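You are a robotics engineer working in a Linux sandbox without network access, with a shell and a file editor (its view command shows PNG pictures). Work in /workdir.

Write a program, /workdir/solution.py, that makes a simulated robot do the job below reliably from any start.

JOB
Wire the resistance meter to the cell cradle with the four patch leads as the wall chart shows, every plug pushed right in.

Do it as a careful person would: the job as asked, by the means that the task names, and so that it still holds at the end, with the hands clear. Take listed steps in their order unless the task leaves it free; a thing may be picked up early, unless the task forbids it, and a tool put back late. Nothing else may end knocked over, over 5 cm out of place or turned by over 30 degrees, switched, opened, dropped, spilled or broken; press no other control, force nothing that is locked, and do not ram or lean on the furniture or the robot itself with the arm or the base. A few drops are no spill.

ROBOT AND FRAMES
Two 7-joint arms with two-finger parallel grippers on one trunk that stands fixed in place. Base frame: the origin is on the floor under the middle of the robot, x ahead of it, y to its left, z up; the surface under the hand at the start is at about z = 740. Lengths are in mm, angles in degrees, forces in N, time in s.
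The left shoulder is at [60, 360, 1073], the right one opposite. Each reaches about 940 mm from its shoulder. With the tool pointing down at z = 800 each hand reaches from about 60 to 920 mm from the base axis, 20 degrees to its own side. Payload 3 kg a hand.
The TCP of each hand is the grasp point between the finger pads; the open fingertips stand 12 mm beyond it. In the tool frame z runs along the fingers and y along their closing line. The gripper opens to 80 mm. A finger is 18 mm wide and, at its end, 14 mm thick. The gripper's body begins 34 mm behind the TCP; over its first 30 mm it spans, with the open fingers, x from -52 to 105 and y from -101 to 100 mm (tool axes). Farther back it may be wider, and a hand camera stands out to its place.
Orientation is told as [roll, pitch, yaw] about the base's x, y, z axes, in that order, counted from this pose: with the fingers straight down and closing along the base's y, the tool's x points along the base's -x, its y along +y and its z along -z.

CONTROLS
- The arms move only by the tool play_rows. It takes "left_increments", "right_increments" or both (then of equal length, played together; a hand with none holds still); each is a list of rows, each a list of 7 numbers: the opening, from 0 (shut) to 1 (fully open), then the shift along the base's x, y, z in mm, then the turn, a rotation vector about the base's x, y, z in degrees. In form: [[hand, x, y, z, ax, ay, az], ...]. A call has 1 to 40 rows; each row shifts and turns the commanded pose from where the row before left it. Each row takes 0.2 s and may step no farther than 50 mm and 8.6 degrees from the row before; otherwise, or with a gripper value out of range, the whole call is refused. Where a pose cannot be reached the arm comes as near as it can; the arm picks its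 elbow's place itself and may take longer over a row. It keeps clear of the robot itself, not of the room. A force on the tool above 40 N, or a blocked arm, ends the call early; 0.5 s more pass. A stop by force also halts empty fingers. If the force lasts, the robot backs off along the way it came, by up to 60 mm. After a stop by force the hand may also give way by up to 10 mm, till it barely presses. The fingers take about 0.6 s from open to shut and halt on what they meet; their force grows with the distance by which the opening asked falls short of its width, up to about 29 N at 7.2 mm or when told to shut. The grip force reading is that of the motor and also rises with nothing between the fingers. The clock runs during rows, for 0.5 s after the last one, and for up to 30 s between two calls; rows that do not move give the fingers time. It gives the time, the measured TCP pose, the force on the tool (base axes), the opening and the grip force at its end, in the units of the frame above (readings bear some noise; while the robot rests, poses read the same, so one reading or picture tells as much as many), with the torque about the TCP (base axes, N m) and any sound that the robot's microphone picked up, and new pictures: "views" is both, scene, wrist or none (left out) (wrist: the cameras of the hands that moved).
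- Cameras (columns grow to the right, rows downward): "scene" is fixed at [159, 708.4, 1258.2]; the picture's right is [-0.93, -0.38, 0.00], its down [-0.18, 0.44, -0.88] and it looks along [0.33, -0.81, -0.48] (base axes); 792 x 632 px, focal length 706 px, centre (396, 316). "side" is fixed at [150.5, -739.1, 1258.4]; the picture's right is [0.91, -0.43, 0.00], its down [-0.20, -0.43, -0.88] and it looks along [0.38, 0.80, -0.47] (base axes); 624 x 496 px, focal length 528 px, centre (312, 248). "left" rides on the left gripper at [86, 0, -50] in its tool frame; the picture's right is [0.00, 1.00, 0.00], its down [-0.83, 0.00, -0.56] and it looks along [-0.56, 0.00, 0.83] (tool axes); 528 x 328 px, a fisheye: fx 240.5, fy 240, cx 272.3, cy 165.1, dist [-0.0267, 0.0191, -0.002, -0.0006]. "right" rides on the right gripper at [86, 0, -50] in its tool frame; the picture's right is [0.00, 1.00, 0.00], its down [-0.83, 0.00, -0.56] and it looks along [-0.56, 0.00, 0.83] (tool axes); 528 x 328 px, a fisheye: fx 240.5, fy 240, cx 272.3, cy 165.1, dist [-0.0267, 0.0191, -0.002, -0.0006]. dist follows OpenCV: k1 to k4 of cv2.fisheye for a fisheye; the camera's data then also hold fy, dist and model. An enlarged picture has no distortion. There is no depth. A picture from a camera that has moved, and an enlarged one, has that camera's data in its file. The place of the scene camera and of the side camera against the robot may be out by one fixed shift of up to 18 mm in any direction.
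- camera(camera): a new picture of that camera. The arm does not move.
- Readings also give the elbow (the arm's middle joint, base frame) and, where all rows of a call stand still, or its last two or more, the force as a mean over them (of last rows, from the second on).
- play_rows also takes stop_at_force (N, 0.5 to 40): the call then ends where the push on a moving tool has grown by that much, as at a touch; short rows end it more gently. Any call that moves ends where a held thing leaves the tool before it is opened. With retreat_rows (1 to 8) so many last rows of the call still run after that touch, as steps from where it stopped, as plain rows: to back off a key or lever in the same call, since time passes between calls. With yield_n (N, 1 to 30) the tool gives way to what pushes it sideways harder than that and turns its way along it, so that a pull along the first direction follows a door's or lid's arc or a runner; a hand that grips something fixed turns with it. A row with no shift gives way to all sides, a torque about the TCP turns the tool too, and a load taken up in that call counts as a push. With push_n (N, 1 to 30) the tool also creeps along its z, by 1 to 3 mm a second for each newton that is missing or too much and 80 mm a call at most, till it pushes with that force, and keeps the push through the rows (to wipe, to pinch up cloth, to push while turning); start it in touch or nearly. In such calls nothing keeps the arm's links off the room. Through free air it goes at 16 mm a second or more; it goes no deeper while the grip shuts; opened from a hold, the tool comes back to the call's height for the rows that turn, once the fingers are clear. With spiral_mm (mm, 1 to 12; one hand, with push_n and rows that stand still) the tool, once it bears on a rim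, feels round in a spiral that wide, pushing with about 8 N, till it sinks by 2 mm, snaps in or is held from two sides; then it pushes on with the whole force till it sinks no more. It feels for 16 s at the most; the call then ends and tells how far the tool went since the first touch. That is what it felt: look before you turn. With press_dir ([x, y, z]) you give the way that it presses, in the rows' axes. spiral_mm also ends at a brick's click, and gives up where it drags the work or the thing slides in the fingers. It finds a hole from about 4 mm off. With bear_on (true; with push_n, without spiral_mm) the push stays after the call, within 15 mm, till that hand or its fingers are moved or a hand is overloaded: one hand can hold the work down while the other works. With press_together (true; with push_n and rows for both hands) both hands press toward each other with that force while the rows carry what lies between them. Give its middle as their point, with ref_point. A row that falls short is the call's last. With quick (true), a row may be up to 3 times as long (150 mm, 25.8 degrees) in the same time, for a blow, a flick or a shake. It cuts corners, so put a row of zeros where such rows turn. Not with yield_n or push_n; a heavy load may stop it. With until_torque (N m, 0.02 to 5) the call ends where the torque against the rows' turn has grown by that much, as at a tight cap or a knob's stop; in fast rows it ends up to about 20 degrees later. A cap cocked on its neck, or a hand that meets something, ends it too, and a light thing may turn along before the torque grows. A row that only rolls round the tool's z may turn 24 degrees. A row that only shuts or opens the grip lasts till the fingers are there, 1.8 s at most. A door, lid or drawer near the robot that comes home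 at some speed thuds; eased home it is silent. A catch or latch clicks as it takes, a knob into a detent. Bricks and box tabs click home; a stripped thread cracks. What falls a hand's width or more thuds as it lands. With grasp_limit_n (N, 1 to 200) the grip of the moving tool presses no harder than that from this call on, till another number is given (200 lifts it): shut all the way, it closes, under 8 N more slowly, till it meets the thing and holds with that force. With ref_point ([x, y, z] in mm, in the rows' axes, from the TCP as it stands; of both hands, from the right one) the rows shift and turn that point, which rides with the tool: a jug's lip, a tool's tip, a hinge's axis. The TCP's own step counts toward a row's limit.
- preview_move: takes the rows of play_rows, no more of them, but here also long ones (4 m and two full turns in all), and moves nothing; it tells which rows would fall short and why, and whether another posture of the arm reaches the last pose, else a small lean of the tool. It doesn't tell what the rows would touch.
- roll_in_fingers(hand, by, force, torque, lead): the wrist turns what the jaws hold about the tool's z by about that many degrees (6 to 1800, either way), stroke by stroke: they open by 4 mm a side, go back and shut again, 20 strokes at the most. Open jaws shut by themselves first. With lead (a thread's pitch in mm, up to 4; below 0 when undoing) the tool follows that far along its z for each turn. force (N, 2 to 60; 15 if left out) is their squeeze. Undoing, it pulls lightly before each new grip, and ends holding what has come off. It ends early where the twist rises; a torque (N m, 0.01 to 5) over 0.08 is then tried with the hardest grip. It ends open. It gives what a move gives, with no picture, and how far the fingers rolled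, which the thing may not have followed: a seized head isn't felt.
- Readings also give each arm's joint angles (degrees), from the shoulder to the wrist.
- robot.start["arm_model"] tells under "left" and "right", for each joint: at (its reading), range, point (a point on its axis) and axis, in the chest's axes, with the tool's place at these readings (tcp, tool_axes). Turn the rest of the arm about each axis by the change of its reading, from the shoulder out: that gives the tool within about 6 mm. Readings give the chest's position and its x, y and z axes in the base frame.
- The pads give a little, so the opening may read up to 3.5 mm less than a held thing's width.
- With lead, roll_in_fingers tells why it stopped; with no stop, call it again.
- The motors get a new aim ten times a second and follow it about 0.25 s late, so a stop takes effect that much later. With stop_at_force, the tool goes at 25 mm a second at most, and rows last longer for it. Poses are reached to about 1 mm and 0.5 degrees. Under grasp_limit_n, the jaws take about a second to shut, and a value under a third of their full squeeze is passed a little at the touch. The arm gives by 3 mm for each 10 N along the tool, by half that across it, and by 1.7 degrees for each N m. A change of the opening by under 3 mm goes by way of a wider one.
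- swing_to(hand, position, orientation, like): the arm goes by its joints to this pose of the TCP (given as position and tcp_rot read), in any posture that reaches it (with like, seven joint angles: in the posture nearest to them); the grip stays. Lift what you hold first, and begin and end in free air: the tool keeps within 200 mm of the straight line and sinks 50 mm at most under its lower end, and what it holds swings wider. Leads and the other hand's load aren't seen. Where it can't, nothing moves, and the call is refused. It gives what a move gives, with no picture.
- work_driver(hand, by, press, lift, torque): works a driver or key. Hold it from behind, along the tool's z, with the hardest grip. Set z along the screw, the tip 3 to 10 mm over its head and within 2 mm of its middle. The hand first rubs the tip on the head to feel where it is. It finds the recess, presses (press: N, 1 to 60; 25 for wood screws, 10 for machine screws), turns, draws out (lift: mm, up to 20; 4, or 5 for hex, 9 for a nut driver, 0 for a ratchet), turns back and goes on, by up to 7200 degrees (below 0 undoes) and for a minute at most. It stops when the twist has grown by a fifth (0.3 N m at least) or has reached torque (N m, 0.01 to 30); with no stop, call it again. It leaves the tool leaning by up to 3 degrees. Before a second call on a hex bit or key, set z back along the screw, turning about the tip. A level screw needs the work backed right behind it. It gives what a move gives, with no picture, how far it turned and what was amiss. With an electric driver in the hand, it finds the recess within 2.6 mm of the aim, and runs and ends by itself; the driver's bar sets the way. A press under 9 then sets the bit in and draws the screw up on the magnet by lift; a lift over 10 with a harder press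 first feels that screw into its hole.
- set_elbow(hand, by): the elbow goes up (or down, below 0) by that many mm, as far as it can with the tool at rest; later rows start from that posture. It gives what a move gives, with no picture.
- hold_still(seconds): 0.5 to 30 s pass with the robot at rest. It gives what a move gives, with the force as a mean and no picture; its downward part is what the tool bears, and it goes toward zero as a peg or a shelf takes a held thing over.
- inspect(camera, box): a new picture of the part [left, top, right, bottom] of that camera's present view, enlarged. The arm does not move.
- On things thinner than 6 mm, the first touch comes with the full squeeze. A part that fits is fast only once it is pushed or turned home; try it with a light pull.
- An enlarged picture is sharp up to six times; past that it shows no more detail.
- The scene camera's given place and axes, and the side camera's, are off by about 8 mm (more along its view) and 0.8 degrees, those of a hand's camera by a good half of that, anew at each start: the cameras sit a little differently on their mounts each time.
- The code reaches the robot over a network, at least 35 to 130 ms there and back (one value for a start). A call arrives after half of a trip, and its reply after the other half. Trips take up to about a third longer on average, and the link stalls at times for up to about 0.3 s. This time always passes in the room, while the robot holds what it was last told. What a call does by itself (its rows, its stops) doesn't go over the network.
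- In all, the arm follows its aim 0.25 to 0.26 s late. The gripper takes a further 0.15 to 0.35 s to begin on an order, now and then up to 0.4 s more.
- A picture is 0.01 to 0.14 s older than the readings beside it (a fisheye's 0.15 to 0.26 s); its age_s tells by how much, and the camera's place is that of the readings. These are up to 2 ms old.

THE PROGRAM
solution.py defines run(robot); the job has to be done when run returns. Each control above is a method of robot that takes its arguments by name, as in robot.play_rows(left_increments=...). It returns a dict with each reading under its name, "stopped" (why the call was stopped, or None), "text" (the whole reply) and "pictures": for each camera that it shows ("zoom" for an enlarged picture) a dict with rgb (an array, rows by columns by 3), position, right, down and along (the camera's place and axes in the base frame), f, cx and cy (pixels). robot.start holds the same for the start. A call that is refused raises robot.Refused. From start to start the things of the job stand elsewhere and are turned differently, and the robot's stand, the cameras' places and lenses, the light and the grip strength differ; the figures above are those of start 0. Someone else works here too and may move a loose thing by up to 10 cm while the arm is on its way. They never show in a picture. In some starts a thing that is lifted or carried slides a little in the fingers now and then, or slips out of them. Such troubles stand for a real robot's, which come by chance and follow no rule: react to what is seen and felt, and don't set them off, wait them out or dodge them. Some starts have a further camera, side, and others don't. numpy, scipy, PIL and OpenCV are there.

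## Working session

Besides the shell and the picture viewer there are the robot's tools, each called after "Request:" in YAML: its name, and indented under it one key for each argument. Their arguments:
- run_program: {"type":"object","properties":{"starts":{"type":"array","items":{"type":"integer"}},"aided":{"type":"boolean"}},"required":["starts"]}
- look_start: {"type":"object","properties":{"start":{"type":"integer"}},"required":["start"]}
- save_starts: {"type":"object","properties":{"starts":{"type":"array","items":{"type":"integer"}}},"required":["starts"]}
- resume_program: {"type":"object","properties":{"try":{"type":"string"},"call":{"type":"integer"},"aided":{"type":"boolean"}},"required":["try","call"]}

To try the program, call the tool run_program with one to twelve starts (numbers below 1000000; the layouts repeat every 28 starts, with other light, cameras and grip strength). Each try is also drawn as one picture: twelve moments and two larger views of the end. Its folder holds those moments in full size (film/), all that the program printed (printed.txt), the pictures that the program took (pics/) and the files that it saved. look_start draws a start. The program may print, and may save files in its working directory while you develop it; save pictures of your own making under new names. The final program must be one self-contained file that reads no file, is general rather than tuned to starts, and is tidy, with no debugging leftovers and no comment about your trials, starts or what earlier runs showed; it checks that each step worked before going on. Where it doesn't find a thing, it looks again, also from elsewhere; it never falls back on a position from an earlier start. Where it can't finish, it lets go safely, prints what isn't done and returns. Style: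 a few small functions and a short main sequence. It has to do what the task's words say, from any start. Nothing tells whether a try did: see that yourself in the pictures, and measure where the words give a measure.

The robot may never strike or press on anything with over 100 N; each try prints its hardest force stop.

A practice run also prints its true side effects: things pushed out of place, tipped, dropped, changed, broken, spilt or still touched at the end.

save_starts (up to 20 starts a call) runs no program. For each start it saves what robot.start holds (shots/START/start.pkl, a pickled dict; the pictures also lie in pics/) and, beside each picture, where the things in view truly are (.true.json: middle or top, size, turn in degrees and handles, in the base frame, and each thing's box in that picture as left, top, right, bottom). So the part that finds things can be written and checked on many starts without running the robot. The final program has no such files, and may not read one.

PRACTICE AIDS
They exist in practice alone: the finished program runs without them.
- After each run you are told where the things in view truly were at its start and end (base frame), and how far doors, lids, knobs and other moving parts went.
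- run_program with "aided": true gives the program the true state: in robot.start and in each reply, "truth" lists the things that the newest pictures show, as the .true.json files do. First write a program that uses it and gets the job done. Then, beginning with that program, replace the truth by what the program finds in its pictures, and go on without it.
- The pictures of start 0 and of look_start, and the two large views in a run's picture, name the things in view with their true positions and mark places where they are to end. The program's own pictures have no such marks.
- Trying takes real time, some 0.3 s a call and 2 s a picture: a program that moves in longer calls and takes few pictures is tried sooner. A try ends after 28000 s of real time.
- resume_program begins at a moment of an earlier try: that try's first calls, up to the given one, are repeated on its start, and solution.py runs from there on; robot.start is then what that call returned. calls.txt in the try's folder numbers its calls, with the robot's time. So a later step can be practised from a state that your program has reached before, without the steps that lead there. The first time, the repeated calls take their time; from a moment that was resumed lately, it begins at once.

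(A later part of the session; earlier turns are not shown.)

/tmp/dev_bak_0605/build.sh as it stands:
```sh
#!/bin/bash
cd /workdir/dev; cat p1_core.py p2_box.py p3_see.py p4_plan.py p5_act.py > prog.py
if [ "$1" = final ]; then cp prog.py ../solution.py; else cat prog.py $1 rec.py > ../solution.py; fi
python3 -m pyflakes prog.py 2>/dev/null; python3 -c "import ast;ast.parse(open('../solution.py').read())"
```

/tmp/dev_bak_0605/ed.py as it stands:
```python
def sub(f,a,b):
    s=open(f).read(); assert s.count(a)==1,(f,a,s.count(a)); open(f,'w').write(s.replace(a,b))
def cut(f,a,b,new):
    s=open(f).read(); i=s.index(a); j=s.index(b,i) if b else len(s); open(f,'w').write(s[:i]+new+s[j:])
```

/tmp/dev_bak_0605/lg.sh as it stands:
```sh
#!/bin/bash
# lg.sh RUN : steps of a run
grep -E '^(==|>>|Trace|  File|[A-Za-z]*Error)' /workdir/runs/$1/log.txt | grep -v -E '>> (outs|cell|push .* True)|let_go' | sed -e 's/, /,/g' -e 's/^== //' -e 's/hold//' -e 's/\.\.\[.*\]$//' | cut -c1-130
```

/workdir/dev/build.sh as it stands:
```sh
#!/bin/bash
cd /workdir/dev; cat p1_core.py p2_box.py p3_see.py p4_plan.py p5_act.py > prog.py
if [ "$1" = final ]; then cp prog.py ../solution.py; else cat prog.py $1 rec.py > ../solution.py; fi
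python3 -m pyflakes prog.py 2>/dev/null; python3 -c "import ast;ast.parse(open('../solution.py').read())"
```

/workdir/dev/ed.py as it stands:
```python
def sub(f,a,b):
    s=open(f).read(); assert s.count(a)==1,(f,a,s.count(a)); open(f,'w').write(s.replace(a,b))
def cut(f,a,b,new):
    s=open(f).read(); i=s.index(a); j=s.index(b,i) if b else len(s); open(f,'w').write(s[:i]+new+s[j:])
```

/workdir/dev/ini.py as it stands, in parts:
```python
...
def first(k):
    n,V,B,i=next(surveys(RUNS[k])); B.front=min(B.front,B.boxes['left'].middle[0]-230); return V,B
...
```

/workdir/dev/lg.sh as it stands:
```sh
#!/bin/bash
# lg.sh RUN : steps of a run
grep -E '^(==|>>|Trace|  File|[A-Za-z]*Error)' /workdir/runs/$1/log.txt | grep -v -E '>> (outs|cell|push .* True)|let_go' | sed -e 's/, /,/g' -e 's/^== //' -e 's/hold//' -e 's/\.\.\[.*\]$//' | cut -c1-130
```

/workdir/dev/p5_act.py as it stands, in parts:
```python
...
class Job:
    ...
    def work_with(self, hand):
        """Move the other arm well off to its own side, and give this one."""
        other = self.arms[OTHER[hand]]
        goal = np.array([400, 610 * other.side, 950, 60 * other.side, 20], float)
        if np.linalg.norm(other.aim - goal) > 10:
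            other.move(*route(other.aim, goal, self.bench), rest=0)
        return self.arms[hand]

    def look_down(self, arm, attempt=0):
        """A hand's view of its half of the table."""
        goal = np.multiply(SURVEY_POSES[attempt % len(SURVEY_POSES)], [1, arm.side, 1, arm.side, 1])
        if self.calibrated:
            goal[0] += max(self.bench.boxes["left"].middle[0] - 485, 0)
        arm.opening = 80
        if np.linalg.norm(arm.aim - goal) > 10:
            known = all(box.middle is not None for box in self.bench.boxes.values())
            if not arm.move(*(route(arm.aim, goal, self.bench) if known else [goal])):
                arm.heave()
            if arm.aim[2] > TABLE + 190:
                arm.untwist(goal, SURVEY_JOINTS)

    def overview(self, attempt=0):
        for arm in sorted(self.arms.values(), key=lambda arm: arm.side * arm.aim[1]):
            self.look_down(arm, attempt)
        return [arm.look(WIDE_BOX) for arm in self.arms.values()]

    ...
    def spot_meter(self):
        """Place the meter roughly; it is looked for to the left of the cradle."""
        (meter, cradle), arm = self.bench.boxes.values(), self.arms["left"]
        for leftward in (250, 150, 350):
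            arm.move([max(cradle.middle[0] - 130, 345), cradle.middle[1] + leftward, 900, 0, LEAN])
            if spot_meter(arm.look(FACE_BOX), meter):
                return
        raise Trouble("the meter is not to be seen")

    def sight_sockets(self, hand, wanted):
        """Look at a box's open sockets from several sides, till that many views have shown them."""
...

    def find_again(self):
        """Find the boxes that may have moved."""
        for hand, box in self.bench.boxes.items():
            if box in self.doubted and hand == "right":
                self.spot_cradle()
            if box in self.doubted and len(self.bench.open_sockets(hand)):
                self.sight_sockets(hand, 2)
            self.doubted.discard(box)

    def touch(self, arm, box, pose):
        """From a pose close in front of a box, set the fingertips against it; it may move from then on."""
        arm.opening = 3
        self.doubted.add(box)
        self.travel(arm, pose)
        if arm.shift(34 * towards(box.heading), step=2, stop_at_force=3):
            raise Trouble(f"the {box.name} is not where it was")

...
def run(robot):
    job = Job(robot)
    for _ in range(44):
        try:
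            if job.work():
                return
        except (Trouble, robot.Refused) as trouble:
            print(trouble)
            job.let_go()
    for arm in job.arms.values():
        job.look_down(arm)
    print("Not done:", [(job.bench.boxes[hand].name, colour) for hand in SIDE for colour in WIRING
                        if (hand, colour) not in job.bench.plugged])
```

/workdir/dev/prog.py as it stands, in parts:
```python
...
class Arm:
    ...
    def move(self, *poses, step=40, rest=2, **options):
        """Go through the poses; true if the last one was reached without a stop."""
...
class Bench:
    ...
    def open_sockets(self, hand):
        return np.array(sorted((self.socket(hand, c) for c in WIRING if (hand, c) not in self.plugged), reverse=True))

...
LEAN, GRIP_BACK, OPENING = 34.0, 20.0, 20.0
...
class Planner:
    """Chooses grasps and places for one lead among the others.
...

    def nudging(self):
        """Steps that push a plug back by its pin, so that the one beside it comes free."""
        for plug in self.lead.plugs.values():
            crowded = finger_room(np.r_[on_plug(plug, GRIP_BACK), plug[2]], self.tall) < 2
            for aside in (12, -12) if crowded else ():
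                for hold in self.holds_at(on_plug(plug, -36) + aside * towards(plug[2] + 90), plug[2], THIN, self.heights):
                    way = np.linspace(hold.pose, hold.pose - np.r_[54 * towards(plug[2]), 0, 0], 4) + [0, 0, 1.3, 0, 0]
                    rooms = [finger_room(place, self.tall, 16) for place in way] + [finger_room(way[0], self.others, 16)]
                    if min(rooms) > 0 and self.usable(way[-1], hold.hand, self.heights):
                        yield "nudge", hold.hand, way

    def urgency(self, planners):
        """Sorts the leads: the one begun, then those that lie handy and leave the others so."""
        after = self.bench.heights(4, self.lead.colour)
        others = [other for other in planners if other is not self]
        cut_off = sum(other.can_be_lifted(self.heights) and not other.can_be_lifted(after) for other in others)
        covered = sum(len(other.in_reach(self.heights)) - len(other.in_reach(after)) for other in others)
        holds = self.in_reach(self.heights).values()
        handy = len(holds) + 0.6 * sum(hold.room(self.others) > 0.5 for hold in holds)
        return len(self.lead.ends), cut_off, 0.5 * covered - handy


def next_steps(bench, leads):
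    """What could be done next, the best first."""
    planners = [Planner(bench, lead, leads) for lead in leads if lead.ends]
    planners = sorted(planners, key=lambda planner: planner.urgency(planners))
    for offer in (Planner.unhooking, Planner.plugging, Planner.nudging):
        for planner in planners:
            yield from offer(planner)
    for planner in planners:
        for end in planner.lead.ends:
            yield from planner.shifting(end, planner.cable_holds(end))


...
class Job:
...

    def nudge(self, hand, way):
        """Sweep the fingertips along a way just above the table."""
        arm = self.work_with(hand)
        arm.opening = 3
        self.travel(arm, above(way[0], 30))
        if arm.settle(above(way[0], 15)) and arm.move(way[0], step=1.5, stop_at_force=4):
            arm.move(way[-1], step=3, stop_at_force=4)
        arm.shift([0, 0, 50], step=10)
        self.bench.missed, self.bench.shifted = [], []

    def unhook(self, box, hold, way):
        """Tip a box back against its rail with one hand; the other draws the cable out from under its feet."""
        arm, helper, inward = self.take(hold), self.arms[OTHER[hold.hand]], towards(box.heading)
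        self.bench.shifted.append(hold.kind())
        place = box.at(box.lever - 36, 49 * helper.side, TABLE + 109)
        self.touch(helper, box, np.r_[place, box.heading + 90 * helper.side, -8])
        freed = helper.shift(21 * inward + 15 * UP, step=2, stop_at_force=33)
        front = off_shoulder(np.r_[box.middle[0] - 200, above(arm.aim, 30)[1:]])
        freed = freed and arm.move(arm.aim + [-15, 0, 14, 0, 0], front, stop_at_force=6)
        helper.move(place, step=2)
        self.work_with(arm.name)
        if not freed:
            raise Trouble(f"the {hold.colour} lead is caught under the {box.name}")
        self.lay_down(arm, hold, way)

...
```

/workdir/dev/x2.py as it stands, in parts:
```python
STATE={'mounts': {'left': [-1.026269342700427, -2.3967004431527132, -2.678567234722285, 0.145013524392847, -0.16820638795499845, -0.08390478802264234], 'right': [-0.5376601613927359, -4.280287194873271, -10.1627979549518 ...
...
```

```bash
cd /workdir/dev; cat > /tmp/e.py <<'E'
from ed import *
f='p5_act.py'
cut(f,'    def find_again(self):','    def touch(self','''    def find_again(self):
        """Find the boxes that may have moved."""
        for hand, spot in (("right", self.spot_cradle), ("left", self.spot_meter)):
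            if self.bench.boxes[hand] in self.doubted:
                spot()
                if len(self.bench.open_sockets(hand)):
                    self.sight_sockets(hand, 2)
                self.doubted.remove(self.bench.boxes[hand])

''')
sub(f,'''        (meter, cradle), arm = self.bench.boxes.values(), self.arms["left"]
        for leftward in (250, 150, 350):
            arm.move([max(cradle.middle[0] - 130, 345), cradle.middle[1] + leftward, 900, 0, LEAN])
''','''        (meter, cradle), arm = self.bench.boxes.values(), self.work_with("left")
        for leftward in (250, 150, 350):
            self.fly(arm, np.r_[max(cradle.middle[0] - 130, 345), cradle.middle[1] + leftward, 900, 0, LEAN])
''')
E
cat ../runs/02[3-7]_start*/log.txt ../runs/034*/log.txt | grep "^== " | awk '{print $3}' | sort | uniq -c; cat ../runs/02[3-7]_start*/log.txt ../runs/034*/log.txt | grep "^>> " | grep -v "outs\|cell \|push" | sed 's/[0-9.-]\+//g; s/red\|blue\|black\|yellow/C/; s/left\|right/H/; s/\[.*//' | sort | uniq -c | sort -rn; grep -l "== .* nudge" ../runs/0[23]*/log.txt; grep -h "== .* shift_plug" ../runs/02[3-7]_start*/log.txt ../runs/034*/log.txt | sed 's/.*s=\([-0-9]*\).*/\1/' | awk '{k=$1<0?"pin":$1<40?"barrel":$1<460?"cable":"whole"; c[k]++} END{for(k in c)print k,c[k]}'
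```

```text
    279 let_go
    506 plug_in
     69 press_again
    312 shift_plug
     61 touch
     25 unhook
     33 unplug
     69 >> no lead can be taken
     65 >> the cradle has been moved
     38 >> the H hand did not get to 
     28 >> the fingers closed to  mm on the C lead
     21 >> the fingers were stopped above the C lead
     15 >> the C plug is not where it was
      7 >> Not done: 
      3 >> a plug does not go into the cradle
      2 >> the fingers missed the C plug in the cradle
      2 >> the C plug is held up in front of the cradle
      2 >> the C lead slipped out of the fingers
      1 >> a plug has come out
barrel 129
whole 122
pin 11
cable 50
```

```bash
cd /workdir/dev; cat > /tmp/e.py <<'E'
from ed import *
f='p5_act.py'
cut(f,'    def find_again(self):','    def touch(self','''    def find_again(self):
        """Find the boxes that may have moved."""
        for hand, spot in (("right", self.spot_cradle), ("left", self.spot_meter)):
            if self.bench.boxes[hand] in self.doubted:
                spot()
                if len(self.bench.open_sockets(hand)):
                    self.sight_sockets(hand, 2)
                self.doubted.remove(self.bench.boxes[hand])

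''')
sub(f,'''self.arms["left"]
        for leftward in''','''self.arms["left"]
        self.stand_back()
        for leftward in''')
sub(f,'''    def overview(self, attempt=0):
        for arm in sorted(self.arms.values(), key=lambda arm: arm.side * arm.aim[1]):
            self.look_down(arm, attempt)
''','''    def stand_back(self, attempt=0):
        """Raise both hands clear of the work, the one nearer the middle first."""
        for arm in sorted(self.arms.values(), key=lambda arm: arm.side * arm.aim[1]):
            self.look_down(arm, attempt)

    def overview(self, attempt):
        self.stand_back(attempt)
''')
sub(f,'''    for arm in job.arms.values():
        job.look_down(arm)
''','''    job.stand_back()
''')
sub(f,'''"""A hand's view of its half of the table."""''','''"""Take a hand to where it sees its half of the table."""''')
E
PYTHONPATH=.:$PYTHONPATH python3 /tmp/e.py; grep -l "== .* nudge" ../runs/*/log.txt; grep -c "no lead can be taken" ../runs/02[3-7]_start*/log.txt ../runs/034*/log.txt | grep -v ":0";  grep -c "the cradle has been moved" ../runs/02[3-7]_start*/log.txt ../runs/034*/log.txt | grep -v ":0"; grep -c "== .* unplug" ../runs/02[4-7]_start*/log.txt ../runs/034*/log.txt | grep -v ":0"; ./build.sh
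```

```text
../runs/023_start14/log.txt:43
../runs/023_start17/log.txt:26
../runs/024_start2/log.txt:30
../runs/026_start37/log.txt:35
../runs/024_start2/log.txt:1
../runs/026_start31/log.txt:4
../runs/026_start36/log.txt:2
../runs/026_start46/log.txt:1
```

```bash
cd /workdir/dev; cat > /tmp/e.py <<'E'
from ed import *
cut('p5_act.py','    def nudge(self','    def unhook(self','')
cut('p4_plan.py','    def nudging(self','    def urgency(self','')
sub('p4_plan.py','(Planner.unhooking, Planner.plugging, Planner.nudging)','(Planner.unhooking, Planner.plugging)')
E
PYTHONPATH=.:$PYTHONPATH python3 /tmp/e.py; ./build.sh; grep -c "STATE\|nudg" prog.py; wc -l prog.py
```

```text
0
1244 prog.py
```

Request:
run_program:
  starts: [141,142,144,146,147,148,151,153,155,157,158,159]

```text
start 141: the program ran to its end; ended at 795 s after 304 calls; force stops 0; side effects: none; picture: runs/039_start141/film.png
truly, at the start (base frame, mm): red patch lead middle [426.0, 15.0, 743.0]; red banana plug middle [396.0, 271.0, 746.0], turned 6.0 degrees; red banana plug middle [476.0, -237.0, 746.0], turned 17.0 degrees; yellow patch lead middle [287.0, 1.0, 742.0]; yellow banana plug middle [279.0, 259.0, 746.0], turned 1.0 degrees; yellow banana plug middle [291.0, -259.0, 746.0], turned 1.0 degrees; blue patch lead middle [455.0, -98.0, 742.0]; blue banana plug middle [461.0, 161.0, 746.0], turned -2.0 degrees; blue banana plug middle [445.0, -357.0, 746.0], turned -2.0 degrees; black patch lead middle [323.0, -83.0, 742.0]; black banana plug middle [293.0, 174.0, 746.0], turned 9.0 degrees; black banana plug middle [349.0, -341.0, 746.0], turned 6.0 degrees; cell cradle middle [535.0, -180.0, 795.0], turned -90.0 degrees; resistance meter middle [535.0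, 70.0, 797.0], turned -90.0 degrees; blue relay middle [513.0, -443.0, 773.0], turned -90.0 degrees; blue relay middle [463.0, -443.0, 773.0], turned -90.0 degrees
truly, at the end (base frame, mm): red patch lead middle [376.0, -65.0, 763.0]; red banana plug middle [474.0, 124.0, 785.0], turned -90.0 degrees; red banana plug middle [475.0, -234.0, 785.0], turned -91.0 degrees; yellow patch lead middle [361.0, -70.0, 756.0]; yellow banana plug middle [474.0, 88.0, 785.0], turned -89.0 degrees; yellow banana plug middle [474.0, -198.0, 785.0], turned -96.0 degrees; blue patch lead middle [349.0, -74.0, 762.0]; blue banana plug middle [474.0, 52.0, 785.0], turned -91.0 degrees; blue banana plug middle [475.0, -162.0, 785.0], turned 91.0 degrees; black patch lead middle [348.0, -83.0, 757.0]; black banana plug middle [474.0, 16.0, 785.0], turned -90.0 degrees; black banana plug middle [474.0, -126.0, 785.0], turned 92.0 degrees; cell cradle middle [536.0, -180.0, 795.0], turned -90.0 degrees; resistance meter middle [535.0, 70.0, 797.0], turned -90.0 degrees; red blade fuse middle [420.0, -443.0, 765.0], turned -90.0 degrees; orange blade fuse middle [383.0, -443.0, 765.0], turned -90.0 degrees

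start 142: the program ran to its end; ended at 958 s after 369 calls; force stops 1, the hardest at 40 N; side effects: none; picture: runs/039_start142/film.png
truly, at the start (base frame, mm): red patch lead middle [354.0, 74.0, 742.0]; red banana plug middle [304.0, 327.0, 746.0], turned -1.0 degrees; red banana plug middle [380.0, -178.0, 746.0], turned -14.0 degrees; yellow patch lead middle [294.0, -15.0, 742.0]; yellow banana plug middle [296.0, 243.0, 746.0], turned 0.0 degrees; yellow banana plug middle [289.0, -275.0, 746.0], turned -1.0 degrees; blue patch lead middle [431.0, -47.0, 742.0]; blue banana plug middle [443.0, 212.0, 746.0], turned -3.0 degrees; blue banana plug middle [415.0, -306.0, 746.0], turned -3.0 degrees; black patch lead middle [335.0, 63.0, 744.0]; black banana plug middle [378.0, 316.0, 746.0], turned -5.0 degrees; black banana plug middle [265.0, -186.0, 746.0], turned 163.0 degrees; resistance meter middle [535.0, 120.0, 797.0], turned -90.0 degrees; cell cradle middle [516.0, -117.0, 795.0], turned -90.0 degrees; blue relay middle [513.0, -393.0, 773.0], turned -90.0 degrees; blue relay middle [463.0, -393.0, 773.0], turned -90.0 degrees
truly, at the end (base frame, mm): red patch lead middle [370.0, 8.0, 761.0]; red banana plug middle [474.0, 174.0, 785.0], turned -89.0 degrees; red banana plug middle [474.0, -171.0, 785.0], turned -90.0 degrees; yellow patch lead middle [353.0, -1.0, 760.0]; yellow banana plug middle [474.0, 138.0, 785.0], turned -89.0 degrees; yellow banana plug middle [474.0, -135.0, 785.0], turned 92.0 degrees; blue patch lead middle [352.0, -27.0, 764.0]; blue banana plug middle [474.0, 102.0, 785.0], turned 98.0 degrees; blue banana plug middle [474.0, -99.0, 785.0], turned 90.0 degrees; black patch lead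 middle [421.0, -19.0, 766.0]; black banana plug middle [474.0, 66.0, 785.0], turned 89.0 degrees; black banana plug middle [475.0, -63.0, 785.0], turned 90.0 degrees; resistance meter middle [535.0, 120.0, 797.0], turned -90.0 degrees; cell cradle middle [536.0, -117.0, 795.0], turned -90.0 degrees; red blade fuse middle [420.0, -393.0, 765.0], turned -90.0 degrees; orange blade fuse middle [383.0, -393.0, 765.0], turned -90.0 degrees

start 144: the program ran to its end; ended at 687 s after 271 calls; force stops 0; side effects: none; picture: runs/039_start144/film.png
truly, at the start (base frame, mm): red patch lead middle [400.0, -89.0, 743.0]; red banana plug middle [388.0, 168.0, 746.0], turned 1.0 degrees; red banana plug middle [399.0, -348.0, 746.0], turned -178.0 degrees; yellow patch lead middle [309.0, -25.0, 742.0]; yellow banana plug middle [296.0, 233.0, 746.0], turned 2.0 degrees; yellow banana plug middle [318.0, -285.0, 746.0], turned 2.0 degrees; blue patch lead middle [420.0, -15.0, 742.0]; blue banana plug middle [414.0, 240.0, 746.0], turned -3.0 degrees; blue banana plug middle [411.0, -273.0, 746.0], turned 1.0 degrees; black patch lead middle [415.0, 50.0, 743.0]; black banana plug middle [466.0, 302.0, 746.0], turned -10.0 degrees; black banana plug middle [350.0, -201.0, 746.0], turned -13.0 degrees; resistance meter middle [535.0, 70.0, 797.0], turned -90.0 degrees; blue relay middle [513.0, -443.0, 773.0], turned -90.0 degrees; blue relay middle [463.0, -443.0, 773.0], turned -90.0 degrees; blue relay middle [513.0, -507.0, 773.0], turned -90.0 degrees
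truly, at the end (base frame, mm): red patch lead middle [377.0, -62.0, 758.0]; red banana plug middle [474.0, 124.0, 785.0], turned -89.0 degrees; red banana plug middle [475.0, -234.0, 785.0], turned 91.0 degrees; yellow patch lead middle [356.0, -62.0, 760.0]; yellow banana plug middle [474.0, 88.0, 785.0], turned -89.0 degrees; yellow banana plug middle [475.0, -198.0, 785.0], turned 91.0 degrees; blue patch lead middle [398.0, -39.0, 776.0]; blue banana plug middle [474.0, 52.0, 785.0], turned -90.0 degrees; blue banana plug middle [475.0, -162.0, 785.0], turned 90.0 degrees; black patch lead middle [361.0, -14.0, 757.0]; black banana plug middle [474.0, 16.0, 785.0], turned -89.0 degrees; black banana plug middle [474.0, -126.0, 785.0], turned 90.0 degrees; cell cradle middle [536.0, -180.0, 795.0], turned -90.0 degrees; resistance meter middle [535.0, 70.0, 797.0], turned -90.0 degrees; red blade fuse middle [420.0, -443.0, 765.0], turned -90.0 degrees; blue relay middle [463.0, -443.0, 773.0], turned -90.0 degrees

start 146: the program ran to its end; ended at 837 s after 330 calls; force stops 1, the hardest at 40 N; side effects: none; picture: runs/039_start146/film.png
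truly, at the start (base frame, mm): red patch lead middle [400.0, -72.0, 742.0]; red banana plug middle [398.0, 187.0, 746.0], turned 0.0 degrees; red banana plug middle [399.0, -331.0, 746.0], turned 0.0 degrees; yellow patch lead middle [353.0, 20.0, 743.0]; yellow banana plug middle [384.0, 274.0, 746.0], turned -7.0 degrees; yellow banana plug middle [313.0, -233.0, 746.0], turned -13.0 degrees; blue patch lead middle [496.0, 49.0, 742.0]; blue banana plug middle [539.0, 304.0, 746.0], turned -10.0 degrees; blue banana plug middle [450.0, -207.0, 746.0], turned -10.0 degrees; black patch lead middle [331.0, -59.0, 743.0]; black banana plug middle [335.0, 199.0, 746.0], turned -2.0 degrees; black banana plug middle [321.0, -316.0, 746.0], turned -3.0 degrees; resistance meter middle [535.0, 70.0, 798.0], turned -90.0 degrees; cell cradle middle [535.0, -180.0, 795.0], turned -90.0 degrees; blue relay middle [513.0, -443.0, 773.0], turned -90.0 degrees; blue relay middle [463.0, -443.0, 773.0], turned -90.0 degrees
truly, at the end (base frame, mm): red patch lead middle [382.0, -65.0, 756.0]; red banana plug middle [474.0, 124.0, 785.0], turned -90.0 degrees; red banana plug middle [475.0, -234.0, 785.0], turned 91.0 degrees; yellow patch lead middle [396.0, -38.0, 762.0]; yellow banana plug middle [474.0, 88.0, 785.0], turned -90.0 degrees; yellow banana plug middle [475.0, -198.0, 785.0], turned 88.0 degrees; blue patch lead middle [400.0, -4.0, 769.0]; blue banana plug middle [474.0, 52.0, 785.0], turned -90.0 degrees; blue banana plug middle [474.0, -162.0, 785.0], turned 90.0 degrees; black patch lead middle [362.0, -71.0, 759.0]; black banana plug middle [474.0, 16.0, 785.0], turned -91.0 degrees; black banana plug middle [475.0, -126.0, 785.0], turned 91.0 degrees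; cell cradle middle [536.0, -180.0, 795.0], turned -90.0 degrees; resistance meter middle [535.0, 70.0, 797.0], turned -90.0 degrees; red blade fuse middle [420.0, -443.0, 765.0], turned -90.0 degrees; blue relay middle [463.0, -443.0, 773.0], turned -90.0 degrees

start 147: the program ran to its end; ended at 875 s after 326 calls; force stops 0; side effects: none; picture: runs/039_start147/film.png
truly, at the start (base frame, mm): red patch lead middle [443.0, 31.0, 742.0]; red banana plug middle [499.0, 283.0, 746.0], turned -12.0 degrees; red banana plug middle [380.0, -219.0, 746.0], turned -13.0 degrees; yellow patch lead middle [366.0, 57.0, 742.0]; yellow banana plug middle [406.0, 313.0, 746.0], turned -9.0 degrees; yellow banana plug middle [321.0, -198.0, 746.0], turned -9.0 degrees; blue patch lead middle [454.0, 62.0, 744.0]; blue banana plug middle [454.0, 318.0, 746.0], turned 2.0 degrees; blue banana plug middle [456.0, -186.0, 746.0], turned -22.0 degrees; black patch lead middle [462.0, -85.0, 743.0]; black banana plug middle [442.0, 168.0, 746.0], turned 6.0 degrees; black banana plug middle [456.0, -342.0, 746.0], turned 0.0 degrees; resistance meter middle [535.0, 70.0, 797.0], turned -90.0 degrees; cell cradle middle [535.0, -180.0, 795.0], turned -90.0 degrees; blue relay middle [513.0, -443.0, 773.0], turned -90.0 degrees; blue relay middle [463.0, -443.0, 773.0], turned -90.0 degrees
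truly, at the end (base frame, mm): red patch lead middle [400.0, -36.0, 775.0]; red banana plug middle [474.0, 124.0, 785.0], turned 90.0 degrees; red banana plug middle [474.0, -234.0, 785.0], turned 90.0 degrees; yellow patch lead middle [363.0, -65.0, 756.0]; yellow banana plug middle [474.0, 88.0, 785.0], turned -89.0 degrees; yellow banana plug middle [474.0, -198.0, 785.0], turned -91.0 degrees; blue patch lead middle [352.0, -53.0, 760.0]; blue banana plug middle [474.0, 52.0, 785.0], turned 90.0 degrees; blue banana plug middle [474.0, -162.0, 785.0], turned 90.0 degrees; black patch lead middle [350.0, -81.0, 758.0]; black banana plug middle [474.0, 16.0, 785.0], turned 88.0 degrees; black banana plug middle [474.0, -126.0, 785.0], turned 90.0 degrees; cell cradle middle [535.0, -180.0, 795.0], turned -90.0 degrees; resistance meter middle [535.0, 70.0, 797.0], turned -90.0 degrees; red blade fuse middle [420.0, -443.0, 765.0], turned -90.0 degrees; orange blade fuse middle [383.0, -443.0, 765.0], turned -90.0 degrees

start 148: the program ran to its end; ended at 1700 s after 711 calls; force stops 0; side effects: none; picture: runs/039_start148/film.png
truly, at the start (base frame, mm): red patch lead middle [400.0, 70.0, 742.0]; red banana plug middle [416.0, 328.0, 746.0], turned -4.0 degrees; red banana plug middle [380.0, -189.0, 746.0], turned -4.0 degrees; yellow patch lead middle [281.0, 56.0, 742.0]; yellow banana plug middle [283.0, 314.0, 746.0], turned -1.0 degrees; yellow banana plug middle [275.0, -203.0, 746.0], turned -1.0 degrees; blue patch lead middle [467.0, -24.0, 742.0]; blue banana plug middle [433.0, 232.0, 746.0], turned 7.0 degrees; blue banana plug middle [496.0, -281.0, 746.0], turned 14.0 degrees; black patch lead middle [349.0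, -38.0, 742.0]; black banana plug middle [342.0, 221.0, 746.0], turned 1.0 degrees; black banana plug middle [353.0, -297.0, 746.0], turned 1.0 degrees; cell cradle middle [502.0, -118.0, 795.0], turned -81.0 degrees; blue relay middle [513.0, -393.0, 773.0], turned -90.0 degrees; blue relay middle [463.0, -393.0, 773.0], turned -90.0 degrees; red blade fuse middle [420.0, -393.0, 765.0], turned -90.0 degrees
truly, at the end (base frame, mm): red patch lead middle [369.0, 8.0, 758.0]; red banana plug middle [474.0, 174.0, 785.0], turned -89.0 degrees; red banana plug middle [469.0, -170.0, 785.0], turned -93.0 degrees; yellow patch lead middle [352.0, -10.0, 763.0]; yellow banana plug middle [474.0, 138.0, 785.0], turned -89.0 degrees; yellow banana plug middle [471.0, -134.0, 785.0], turned -94.0 degrees; blue patch lead middle [397.0, -21.0, 762.0]; blue banana plug middle [474.0, 102.0, 785.0], turned 90.0 degrees; blue banana plug middle [472.0, -98.0, 785.0], turned -92.0 degrees; black patch lead middle [347.0, -22.0, 757.0]; black banana plug middle [474.0, 66.0, 785.0], turned -89.0 degrees; black banana plug middle [473.0, -62.0, 785.0], turned 89.0 degrees; resistance meter middle [535.0, 120.0, 797.0], turned -90.0 degrees; cell cradle middle [532.0, -119.0, 795.0], turned -92.0 degrees; red blade fuse middle [420.0, -393.0, 765.0], turned -90.0 degrees; orange blade fuse middle [383.0, -393.0, 765.0], turned -90.0 degrees

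start 151: the program ran to its end; ended at 780 s after 294 calls; force stops 0; side effects: none; picture: runs/039_start151/film.png
truly, at the start (base frame, mm): red patch lead middle [358.0, 16.0, 742.0]; red banana plug middle [342.0, 274.0, 746.0], turned 3.0 degrees; red banana plug middle [371.0, -243.0, 746.0], turned 3.0 degrees; yellow patch lead middle [282.0, -77.0, 742.0]; yellow banana plug middle [275.0, 182.0, 746.0], turned 1.0 degrees; yellow banana plug middle [285.0, -336.0, 746.0], turned 1.0 degrees; blue patch lead middle [452.0, 37.0, 742.0]; blue banana plug middle [486.0, 293.0, 746.0], turned -8.0 degrees; blue banana plug middle [414.0, -220.0, 746.0], turned -8.0 degrees; black patch lead middle [472.0, -37.0, 742.0]; black banana plug middle [492.0, 220.0, 747.0], turned 11.0 degrees; black banana plug middle [448.0, -296.0, 746.0], turned -5.0 degrees; blue relay middle [513.0, -443.0, 773.0], turned -90.0 degrees; cell cradle middle [514.0, -152.0, 795.0], turned -90.0 degrees; blue relay middle [463.0, -443.0, 773.0], turned -90.0 degrees; resistance meter middle [535.0, 70.0, 798.0], turned -90.0 degrees
truly, at the end (base frame, mm): red patch lead middle [366.0, -46.0, 759.0]; red banana plug middle [473.0, 123.0, 785.0], turned -88.0 degrees; red banana plug middle [475.0, -205.0, 785.0], turned 91.0 degrees; yellow patch lead middle [351.0, -51.0, 759.0]; yellow banana plug middle [473.0, 87.0, 785.0], turned -89.0 degrees; yellow banana plug middle [474.0, -169.0, 785.0], turned 91.0 degrees; blue patch lead middle [348.0, -73.0, 764.0]; blue banana plug middle [473.0, 52.0, 785.0], turned -90.0 degrees; blue banana plug middle [475.0, -133.0, 785.0], turned -90.0 degrees; black patch lead middle [402.0, -38.0,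 758.0]; black banana plug middle [474.0, 15.0, 785.0], turned -90.0 degrees; black banana plug middle [475.0, -97.0, 785.0], turned -92.0 degrees; cell cradle middle [536.0, -151.0, 795.0], turned -90.0 degrees; resistance meter middle [534.0, 70.0, 797.0], turned -90.0 degrees; red blade fuse middle [420.0, -443.0, 765.0], turned -90.0 degrees; blue relay middle [463.0, -443.0, 773.0], turned -90.0 degrees

start 153: the program ran to its end; ended at 747 s after 291 calls; force stops 0; side effects: none; picture: runs/039_start153/film.png
truly, at the start (base frame, mm): red patch lead middle [406.0, 71.0, 742.0]; red banana plug middle [425.0, 329.0, 746.0], turned -5.0 degrees; red banana plug middle [383.0, -187.0, 746.0], turned -5.0 degrees; yellow patch lead middle [331.0, 75.0, 742.0]; yellow banana plug middle [369.0, 325.0, 746.0], turned -10.0 degrees; yellow banana plug middle [300.0, -174.0, 746.0], turned 6.0 degrees; blue patch lead middle [429.0, -60.0, 742.0]; blue banana plug middle [435.0, 199.0, 746.0], turned -2.0 degrees; blue banana plug middle [419.0, -319.0, 746.0], turned -2.0 degrees; black patch lead middle [318.0, -32.0, 743.0]; black banana plug middle [282.0, 225.0, 746.0], turned 8.0 degrees; black banana plug middle [354.0, -289.0, 746.0], turned 8.0 degrees; resistance meter middle [535.0, 120.0, 797.0], turned -90.0 degrees; cell cradle middle [500.0, -129.0, 795.0], turned -91.0 degrees; blue relay middle [513.0, -393.0, 773.0], turned -90.0 degrees; blue relay middle [463.0, -393.0, 773.0], turned -90.0 degrees
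truly, at the end (base frame, mm): red patch lead middle [376.0, -4.0, 758.0]; red banana plug middle [474.0, 174.0, 785.0], turned -89.0 degrees; red banana plug middle [474.0, -183.0, 785.0], turned -88.0 degrees; yellow patch lead middle [355.0, -12.0, 762.0]; yellow banana plug middle [474.0, 138.0, 785.0], turned -89.0 degrees; yellow banana plug middle [474.0, -147.0, 785.0], turned -91.0 degrees; blue patch lead middle [350.0, -18.0, 762.0]; blue banana plug middle [474.0, 102.0, 785.0], turned 89.0 degrees; blue banana plug middle [475.0, -111.0, 785.0], turned 90.0 degrees; black patch lead middle [345.0, -32.0, 759.0]; black banana plug middle [474.0, 66.0, 785.0], turned -89.0 degrees; black banana plug middle [474.0, -75.0, 785.0], turned 91.0 degrees; resistance meter middle [535.0, 120.0, 797.0], turned -90.0 degrees; cell cradle middle [536.0, -129.0, 795.0], turned -90.0 degrees; red blade fuse middle [420.0, -393.0, 765.0], turned -90.0 degrees; orange blade fuse middle [383.0, -393.0, 765.0], turned -90.0 degrees

start 155: the program ran to its end; ended at 685 s after 254 calls; force stops 0; side effects: none; picture: runs/039_start155/film.png
truly, at the start (base frame, mm): red patch lead middle [389.0, -67.0, 744.0]; red banana plug middle [389.0, 191.0, 746.0], turned -1.0 degrees; red banana plug middle [391.0, -325.0, 746.0], turned 0.0 degrees; yellow patch lead middle [307.0, 14.0, 742.0]; yellow banana plug middle [293.0, 272.0, 746.0], turned 3.0 degrees; yellow banana plug middle [318.0, -245.0, 746.0], turned 3.0 degrees; blue patch lead middle [408.0, 78.0, 743.0]; blue banana plug middle [395.0, 335.0, 746.0], turned 3.0 degrees; blue banana plug middle [418.0, -179.0, 746.0], turned 2.0 degrees; black patch lead middle [345.0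, -97.0, 742.0]; black banana plug middle [339.0, 162.0, 746.0], turned 1.0 degrees; black banana plug middle [346.0, -356.0, 746.0], turned 1.0 degrees; resistance meter middle [535.0, 70.0, 797.0], turned -90.0 degrees; cell cradle middle [535.0, -180.0, 795.0], turned -90.0 degrees; blue relay middle [513.0, -443.0, 773.0], turned -90.0 degrees; blue relay middle [463.0, -443.0, 773.0], turned -90.0 degrees
truly, at the end (base frame, mm): red patch lead middle [377.0, -60.0, 762.0]; red banana plug middle [474.0, 124.0, 785.0], turned -90.0 degrees; red banana plug middle [475.0, -234.0, 785.0], turned 91.0 degrees; yellow patch lead middle [361.0, -69.0, 762.0]; yellow banana plug middle [474.0, 88.0, 785.0], turned -89.0 degrees; yellow banana plug middle [474.0, -198.0, 785.0], turned 91.0 degrees; blue patch lead middle [373.0, -38.0, 762.0]; blue banana plug middle [474.0, 52.0, 785.0], turned -90.0 degrees; blue banana plug middle [475.0, -162.0, 785.0], turned -89.0 degrees; black patch lead middle [343.0, -73.0, 757.0]; black banana plug middle [474.0, 16.0, 785.0], turned -89.0 degrees; black banana plug middle [475.0, -126.0, 785.0], turned 91.0 degrees; cell cradle middle [536.0, -180.0, 795.0], turned -90.0 degrees; resistance meter middle [535.0, 70.0, 797.0], turned -90.0 degrees; red blade fuse middle [420.0, -443.0, 765.0], turned -90.0 degrees; blue relay middle [463.0, -443.0, 773.0], turned -90.0 degrees

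start 157: the program ran to its end; ended at 925 s after 361 calls; force stops 0; side effects: none; picture: runs/039_start157/film.png
truly, at the start (base frame, mm): red patch lead middle [421.0, 85.0, 742.0]; red banana plug middle [442.0, 343.0, 746.0], turned -5.0 degrees; red banana plug middle [396.0, -173.0, 746.0], turned -5.0 degrees; yellow patch lead middle [355.0, 120.0, 742.0]; yellow banana plug middle [397.0, 373.0, 746.0], turned -9.0 degrees; yellow banana plug middle [320.0, -133.0, 746.0], turned -1.0 degrees; blue patch lead middle [468.0, -62.0, 743.0]; blue banana plug middle [400.0, 183.0, 746.0], turned 27.0 degrees; blue banana plug middle [499.0, -318.0, 746.0], turned 6.0 degrees; black patch lead middle [309.0, -1.0, 744.0]; black banana plug middle [338.0, 249.0, 746.0], turned -1.0 degrees; black banana plug middle [306.0, -248.0, 746.0], turned 17.0 degrees; resistance meter middle [535.0, 120.0, 797.0], turned -90.0 degrees; blue relay middle [513.0, -393.0, 773.0], turned -90.0 degrees; cell cradle middle [493.0, -127.0, 795.0], turned -90.0 degrees; blue relay middle [463.0, -393.0, 773.0], turned -90.0 degrees
truly, at the end (base frame, mm): red patch lead middle [418.0, 3.0, 766.0]; red banana plug middle [474.0, 174.0, 785.0], turned -90.0 degrees; red banana plug middle [474.0, -180.0, 785.0], turned 89.0 degrees; yellow patch lead middle [401.0, 35.0, 759.0]; yellow banana plug middle [474.0, 138.0, 785.0], turned -90.0 degrees; yellow banana plug middle [474.0, -144.0, 785.0], turned 89.0 degrees; blue patch lead middle [345.0, -5.0, 762.0]; blue banana plug middle [474.0, 102.0, 785.0], turned 89.0 degrees; blue banana plug middle [474.0, -108.0, 785.0], turned 90.0 degrees; black patch lead middle [341.0, -1.0, 756.0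]; black banana plug middle [474.0, 66.0, 785.0], turned -89.0 degrees; black banana plug middle [474.0, -72.0, 785.0], turned 91.0 degrees; resistance meter middle [535.0, 120.0, 797.0], turned -90.0 degrees; cell cradle middle [535.0, -126.0, 795.0], turned -90.0 degrees; red blade fuse middle [420.0, -393.0, 765.0], turned -90.0 degrees; orange blade fuse middle [383.0, -393.0, 765.0], turned -90.0 degrees

start 158: the program ran to its end; ended at 1148 s after 412 calls; force stops 0; side effects: none; picture: runs/039_start158/film.png
truly, at the start (base frame, mm): red patch lead middle [337.0, 54.0, 742.0]; red banana plug middle [336.0, 308.0, 746.0], turned -2.0 degrees; red banana plug middle [374.0, -191.0, 746.0], turned -8.0 degrees; yellow patch lead middle [285.0, 2.0, 742.0]; yellow banana plug middle [278.0, 261.0, 746.0], turned 1.0 degrees; yellow banana plug middle [290.0, -257.0, 746.0], turned 1.0 degrees; blue patch lead middle [486.0, -90.0, 742.0]; blue banana plug middle [425.0, 161.0, 746.0], turned 13.0 degrees; blue banana plug middle [542.0, -343.0, 746.0], turned 19.0 degrees; black patch lead middle [377.0, 44.0, 743.0]; black banana plug middle [415.0, 299.0, 746.0], turned -9.0 degrees; black banana plug middle [334.0, -211.0, 746.0], turned -5.0 degrees; cell cradle middle [535.0, -180.0, 795.0], turned -90.0 degrees; resistance meter middle [535.0, 70.0, 797.0], turned -90.0 degrees; blue relay middle [513.0, -443.0, 773.0], turned -90.0 degrees; blue relay middle [463.0, -443.0, 773.0], turned -90.0 degrees
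truly, at the end (base frame, mm): red patch lead middle [374.0, -55.0, 770.0]; red banana plug middle [474.0, 125.0, 785.0], turned -90.0 degrees; red banana plug middle [475.0, -233.0, 785.0], turned 89.0 degrees; yellow patch lead middle [359.0, -40.0, 758.0]; yellow banana plug middle [474.0, 89.0, 785.0], turned -88.0 degrees; yellow banana plug middle [474.0, -197.0, 785.0], turned 94.0 degrees; blue patch lead middle [362.0, -36.0, 761.0]; blue banana plug middle [474.0, 53.0, 785.0], turned 90.0 degrees; blue banana plug middle [474.0, -161.0, 785.0], turned 90.0 degrees; black patch lead middle [370.0, -21.0, 757.0]; black banana plug middle [474.0, 16.0, 785.0], turned -91.0 degrees; black banana plug middle [474.0, -125.0, 785.0], turned 88.0 degrees; cell cradle middle [536.0, -179.0, 795.0], turned -90.0 degrees; resistance meter middle [535.0, 71.0, 797.0], turned -90.0 degrees; red blade fuse middle [420.0, -443.0, 765.0], turned -90.0 degrees; orange blade fuse middle [383.0, -443.0, 765.0], turned -90.0 degrees

start 159: the program ran to its end; ended at 754 s after 273 calls; force stops 0; side effects: none; picture: runs/039_start159/film.png
truly, at the start (base frame, mm): red patch lead middle [394.0, 41.0, 742.0]; red banana plug middle [377.0, 299.0, 746.0], turned 3.0 degrees; red banana plug middle [407.0, -218.0, 746.0], turned 3.0 degrees; yellow patch lead middle [300.0, 0.0, 742.0]; yellow banana plug middle [306.0, 252.0, 746.0], turned 3.0 degrees; yellow banana plug middle [326.0, -246.0, 746.0], turned 1.0 degrees; blue patch lead middle [442.0, -82.0, 742.0]; blue banana plug middle [456.0, 176.0, 746.0], turned -3.0 degrees; blue banana plug middle [425.0, -341.0, 746.0], turned -3.0 degrees; black patch lead middle [330.0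, -73.0, 743.0]; black banana plug middle [355.0, 184.0, 746.0], turned -7.0 degrees; black banana plug middle [292.0, -329.0, 746.0], turned -6.0 degrees; resistance meter middle [535.0, 70.0, 797.0], turned -90.0 degrees; cell cradle middle [535.0, -180.0, 795.0], turned -90.0 degrees; blue relay middle [463.0, -443.0, 773.0], turned -90.0 degrees; blue relay middle [513.0, -443.0, 773.0], turned -90.0 degrees
truly, at the end (base frame, mm): red patch lead middle [374.0, -64.0, 764.0]; red banana plug middle [474.0, 124.0, 785.0], turned -90.0 degrees; red banana plug middle [474.0, -234.0, 785.0], turned -90.0 degrees; yellow patch lead middle [356.0, -61.0, 759.0]; yellow banana plug middle [474.0, 88.0, 785.0], turned -89.0 degrees; yellow banana plug middle [474.0, -198.0, 785.0], turned 91.0 degrees; blue patch lead middle [351.0, -79.0, 761.0]; blue banana plug middle [474.0, 52.0, 785.0], turned -89.0 degrees; blue banana plug middle [474.0, -162.0, 785.0], turned 90.0 degrees; black patch lead middle [345.0, -74.0, 756.0]; black banana plug middle [474.0, 16.0, 785.0], turned -89.0 degrees; black banana plug middle [474.0, -126.0, 785.0], turned 91.0 degrees; cell cradle middle [535.0, -180.0, 795.0], turned -90.0 degrees; resistance meter middle [535.0, 70.0, 797.0], turned -90.0 degrees; red blade fuse middle [420.0, -443.0, 765.0], turned -90.0 degrees; orange blade fuse middle [383.0, -443.0, 765.0], turned -90.0 degrees
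```

```bash
cd /workdir/dev; for s in 148 158 142; do echo "--- $s"; ./lg.sh 039_start$s | uniq -c | cut -c1-130; done; grep -h "STOP" ../runs/039_start*/log.txt | grep -v "as much as\|sank" | cut -c1-200; grep -c heave ../runs/039*/log.txt | grep -v ":0"
```

```text
--- 148
      1 #24 touch right cradle [407,-98,782,9,34]
      1 #44 unhook cradle (blue,left,[428,235,757,96,-15],s=5,o32) [317,70,797,100,-15]
      1 #52 touch right cradle [484,-170,849,-90,-8]
      1 #79 shift_plug (blue,left,[296,65,757,130,15],s=527,o20) [316,-20,1277,90,-29]
      1 >> the left hand did not get to [ 316.  330. 1277.]
      1 #98 unhook cradle (blue,left,[262,87,754,145,0],s=-10,o20) [314,85,794,100,0]
      1 >> the blue plug is not where it was
      1 #111 unhook cradle (blue,left,[294,61,757,144,15],s=22,o20) [320,53,797,100,15]
      1 #119 touch right cradle [485,-174,849,-88,-8]
      1 #146 unhook cradle (blue,left,[323,29,752,137,0],s=60,o20) [316,31,848,80,0]
      1 #152 touch right cradle [485,-174,849,-88,-8]
      1 #175 touch right cradle [440,-57,782,2,34]
      1 #197 plug_in (black,right,[353,-288,756,-92,34],s=0,o20)
      1 >> push cradle False 4.5
      1 #217 press_again right black 3
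      1 >> push again 0.9949147476841336
      1 #231 plug_in (black,left,[342,212,756,94,34],s=0,o20)
      1 #255 shift_plug (blue,left,[282,78,757,103,15],s=518,o20) [336,-260,1277,90,-29]
      1 >> the left hand did not get to [ 336.  330. 1277.]
      1 #275 shift_plug (blue,left,[276,86,757,98,15],s=527,o20) [336,-260,1277,90,-29]
      1 >> the left hand did not get to [ 336.  330. 1277.]
      1 #294 shift_plug (blue,left,[273,90,757,84,15],s=13,o20) [338,167,797,100,15]
      1 #313 plug_in (yellow,left,[284,311,756,84,34],s=0,o20)
      1 #336 plug_in (yellow,right,[272,-206,756,-64,34],s=0,o20)
      1 #360 shift_plug (red,right,[373,-186,753,-94,0],s=13,o32) [326,-152,793,-90,0]
      1 #379 press_again right yellow 2.5
      1 >> push again 2.0918571639740806
      1 >> push again 0.5954271323080194
      1 #402 shift_plug (blue,left,[336,168,755,91,-15],s=527,o20) [346,-260,1275,90,-59]
      1 >> the left hand did not get to [ 346.  330. 1275.]
      1 #419 shift_plug (blue,left,[335,171,755,92,-15],s=527,o20) [346,-260,1275,90,-59]
      1 >> the left hand did not get to [ 346.  330. 1275.]
      1 #437 shift_plug (red,left,[418,327,755,89,15],s=13,o20) [336,317,795,90,15]
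      1 #457 plug_in (red,left,[337,320,756,106,34],s=0,o20)
      1 #480 plug_in (red,right,[317,-166,756,-148,34],s=0,o20)
      1 #503 shift_plug (blue,left,[329,172,755,94,15],s=527,o32) [326,-260,1275,90,-29]
      1 >> the left hand did not get to [ 326.  330. 1275.]
      1 #522 shift_plug (blue,left,[324,173,755,99,15],s=527,o20) [326,-260,1275,90,-29]
      1 >> the left hand did not get to [ 326.  330. 1275.]
      1 #541 shift_plug (blue,left,[336,130,752,121,0],s=56,o20) [316,124,844,90,0]
      1 >> the left hand did not get to [316. 124. 844.]
      1 #558 shift_plug (blue,left,[333,130,752,115,0],s=56,o20) [316,124,843,90,0]
      1 >> the left hand did not get to [316. 124. 843.]
      1 >> no lead can be taken
      1 #577 shift_plug (blue,left,[325,173,755,94,15],s=527,o20) [326,-260,1275,90,-29]
      1 >> the left hand did not get to [ 326.  330. 1275.]
      1 #596 shift_plug (blue,left,[322,173,755,97,15],s=527,o20) [326,-260,1275,90,-29]
      1 >> the left hand did not get to [ 326.  330. 1275.]
      1 #615 unhook cradle (blue,right,[506,-290,754,-92,15],s=-10,o20) [336,-280,794,-90,15]
      1 #622 touch left cradle [484,-73,849,90,-8]
      1 #650 plug_in (blue,right,[334,-258,756,-115,34],s=0,o20)
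      1 #674 press_again right blue 3.0
      1 >> push again 0.2998210646612054
      1 #687 plug_in (blue,left,[310,161,756,148,34],s=0,o20)
--- 158
      1 #28 unhook cradle (blue,right,[517,-357,755,-76,15],s=5,o76) [336,-310,795,-100,15]
      1 #36 touch left cradle [483,-131,849,90,-8]
      1 #59 touch right cradle [439,-220,782,-2,34]
      1 #77 plug_in (yellow,left,[277,254,756,93,34],s=0,o20)
      1 #100 plug_in (yellow,right,[289,-274,756,-58,34],s=0,o20)
      1 #123 shift_plug (black,right,[337,-214,758,-76,30],s=13,o20) [277,-167,798,-100,30]
      1 >> the black plug is not where it was
      1 #130 shift_plug (blue,right,[340,-299,755,-98,15],s=527,o20) [335,185,1275,-90,-29]
      1 #151 shift_plug (black,right,[329,-201,757,-94,15],s=22,o32) [365,-23,797,-90,15]
      1 #170 plug_in (black,left,[425,311,756,140,34],s=0,o20)
      1 #195 shift_plug (black,right,[347,-43,757,-63,-15],s=22,o76) [345,-248,797,-90,-15]
      1 #214 plug_in (black,right,[329,-251,756,-86,34],s=0,o60)
      1 #239 shift_plug (blue,left,[306,214,756,23,30],s=527,o20) [322,-186,1276,80,-14]
      1 #261 plug_in (blue,left,[401,295,756,64,34],s=0,o20)
      1 >> push meter False 9.8
      1 #281 press_again left blue 3
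      1 >> push again 7.099984673589025
      1 >> push again 0.19997704098396732
      1 #302 plug_in (blue,right,[319,-183,756,-118,34],s=0,o20)
      1 #325 shift_plug (red,left,[335,310,755,86,15],s=527,o20) [335,-230,1275,90,-29]
      1 #347 plug_in (red,left,[330,257,756,81,34],s=0,o20)
      1 #371 plug_in (red,right,[312,-197,756,-117,34],s=0,o60)
      1 >> push cradle False 6.7
      1 #391 press_again right red 3
      1 >> push again 7.196855359702816
      1 >> push again 0.6945623704038117
--- 142
      1 #24 touch right cradle [426,-118,782,0,34]
      1 #43 plug_in (red,left,[301,319,756,90,34],s=0,o20)
      1 #68 plug_in (red,right,[366,-176,756,-98,34],s=0,o44)
      1 #91 plug_in (yellow,right,[289,-267,756,-92,34],s=0,o20)
      1 #115 plug_in (yellow,left,[292,239,756,94,34],s=0,o20)
      1 #139 plug_in (black,left,[379,308,756,86,34],s=0,o20)
      1 #171 unplug left black
      1 #190 shift_plug (black,left,[338,254,755,36,15],s=527,o20) [333,-245,1275,90,-29]
      1 #212 shift_plug (black,left,[330,250,755,62,15],s=527,o20) [333,-245,1275,90,-29]
      1 #234 shift_plug (black,right,[376,-209,755,-114,-15],s=13,o20) [333,-212,795,-90,-15]
      1 #252 plug_in (black,left,[327,239,756,56,34],s=0,o20)
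      1 #275 plug_in (black,right,[329,-205,756,-92,34],s=0,o20)
      1 #300 shift_plug (blue,right,[416,-306,755,-94,15],s=527,o20) [333,200,1275,-90,-29]
      1 #322 plug_in (blue,right,[344,-287,756,-106,34],s=0,o20)
      1 #345 plug_in (blue,left,[331,204,756,79,34],s=0,o20)
#155 t409 r [352.2,-288.0,809.1] h-60 l34 F[0,0,0] g10.7 q[-98,-5,121,165,-77,30,-23] e1382 travel<carry<plug_in  STOP  the arm was blocked (arm near the robot's body); the comman
#121 t284 l [295.4,235.1,755.4] h94 l34 F[0,-1,8] g19.8 q[-19,29,50,156,-66,56,8] e1326 take<plug_in  STOP  F passed its limit at 40 N (the readings are from after the
#265 t650 l [335.6,263.5,754.4] h99 l15 F[-5,2,20] g19.6 q[-33,23,43,159,-75,31,1] e1344 take<shift_plug  STOP  F passed its limit at 40 N (the readings are from after the
../runs/039_start146/log.txt:1
```

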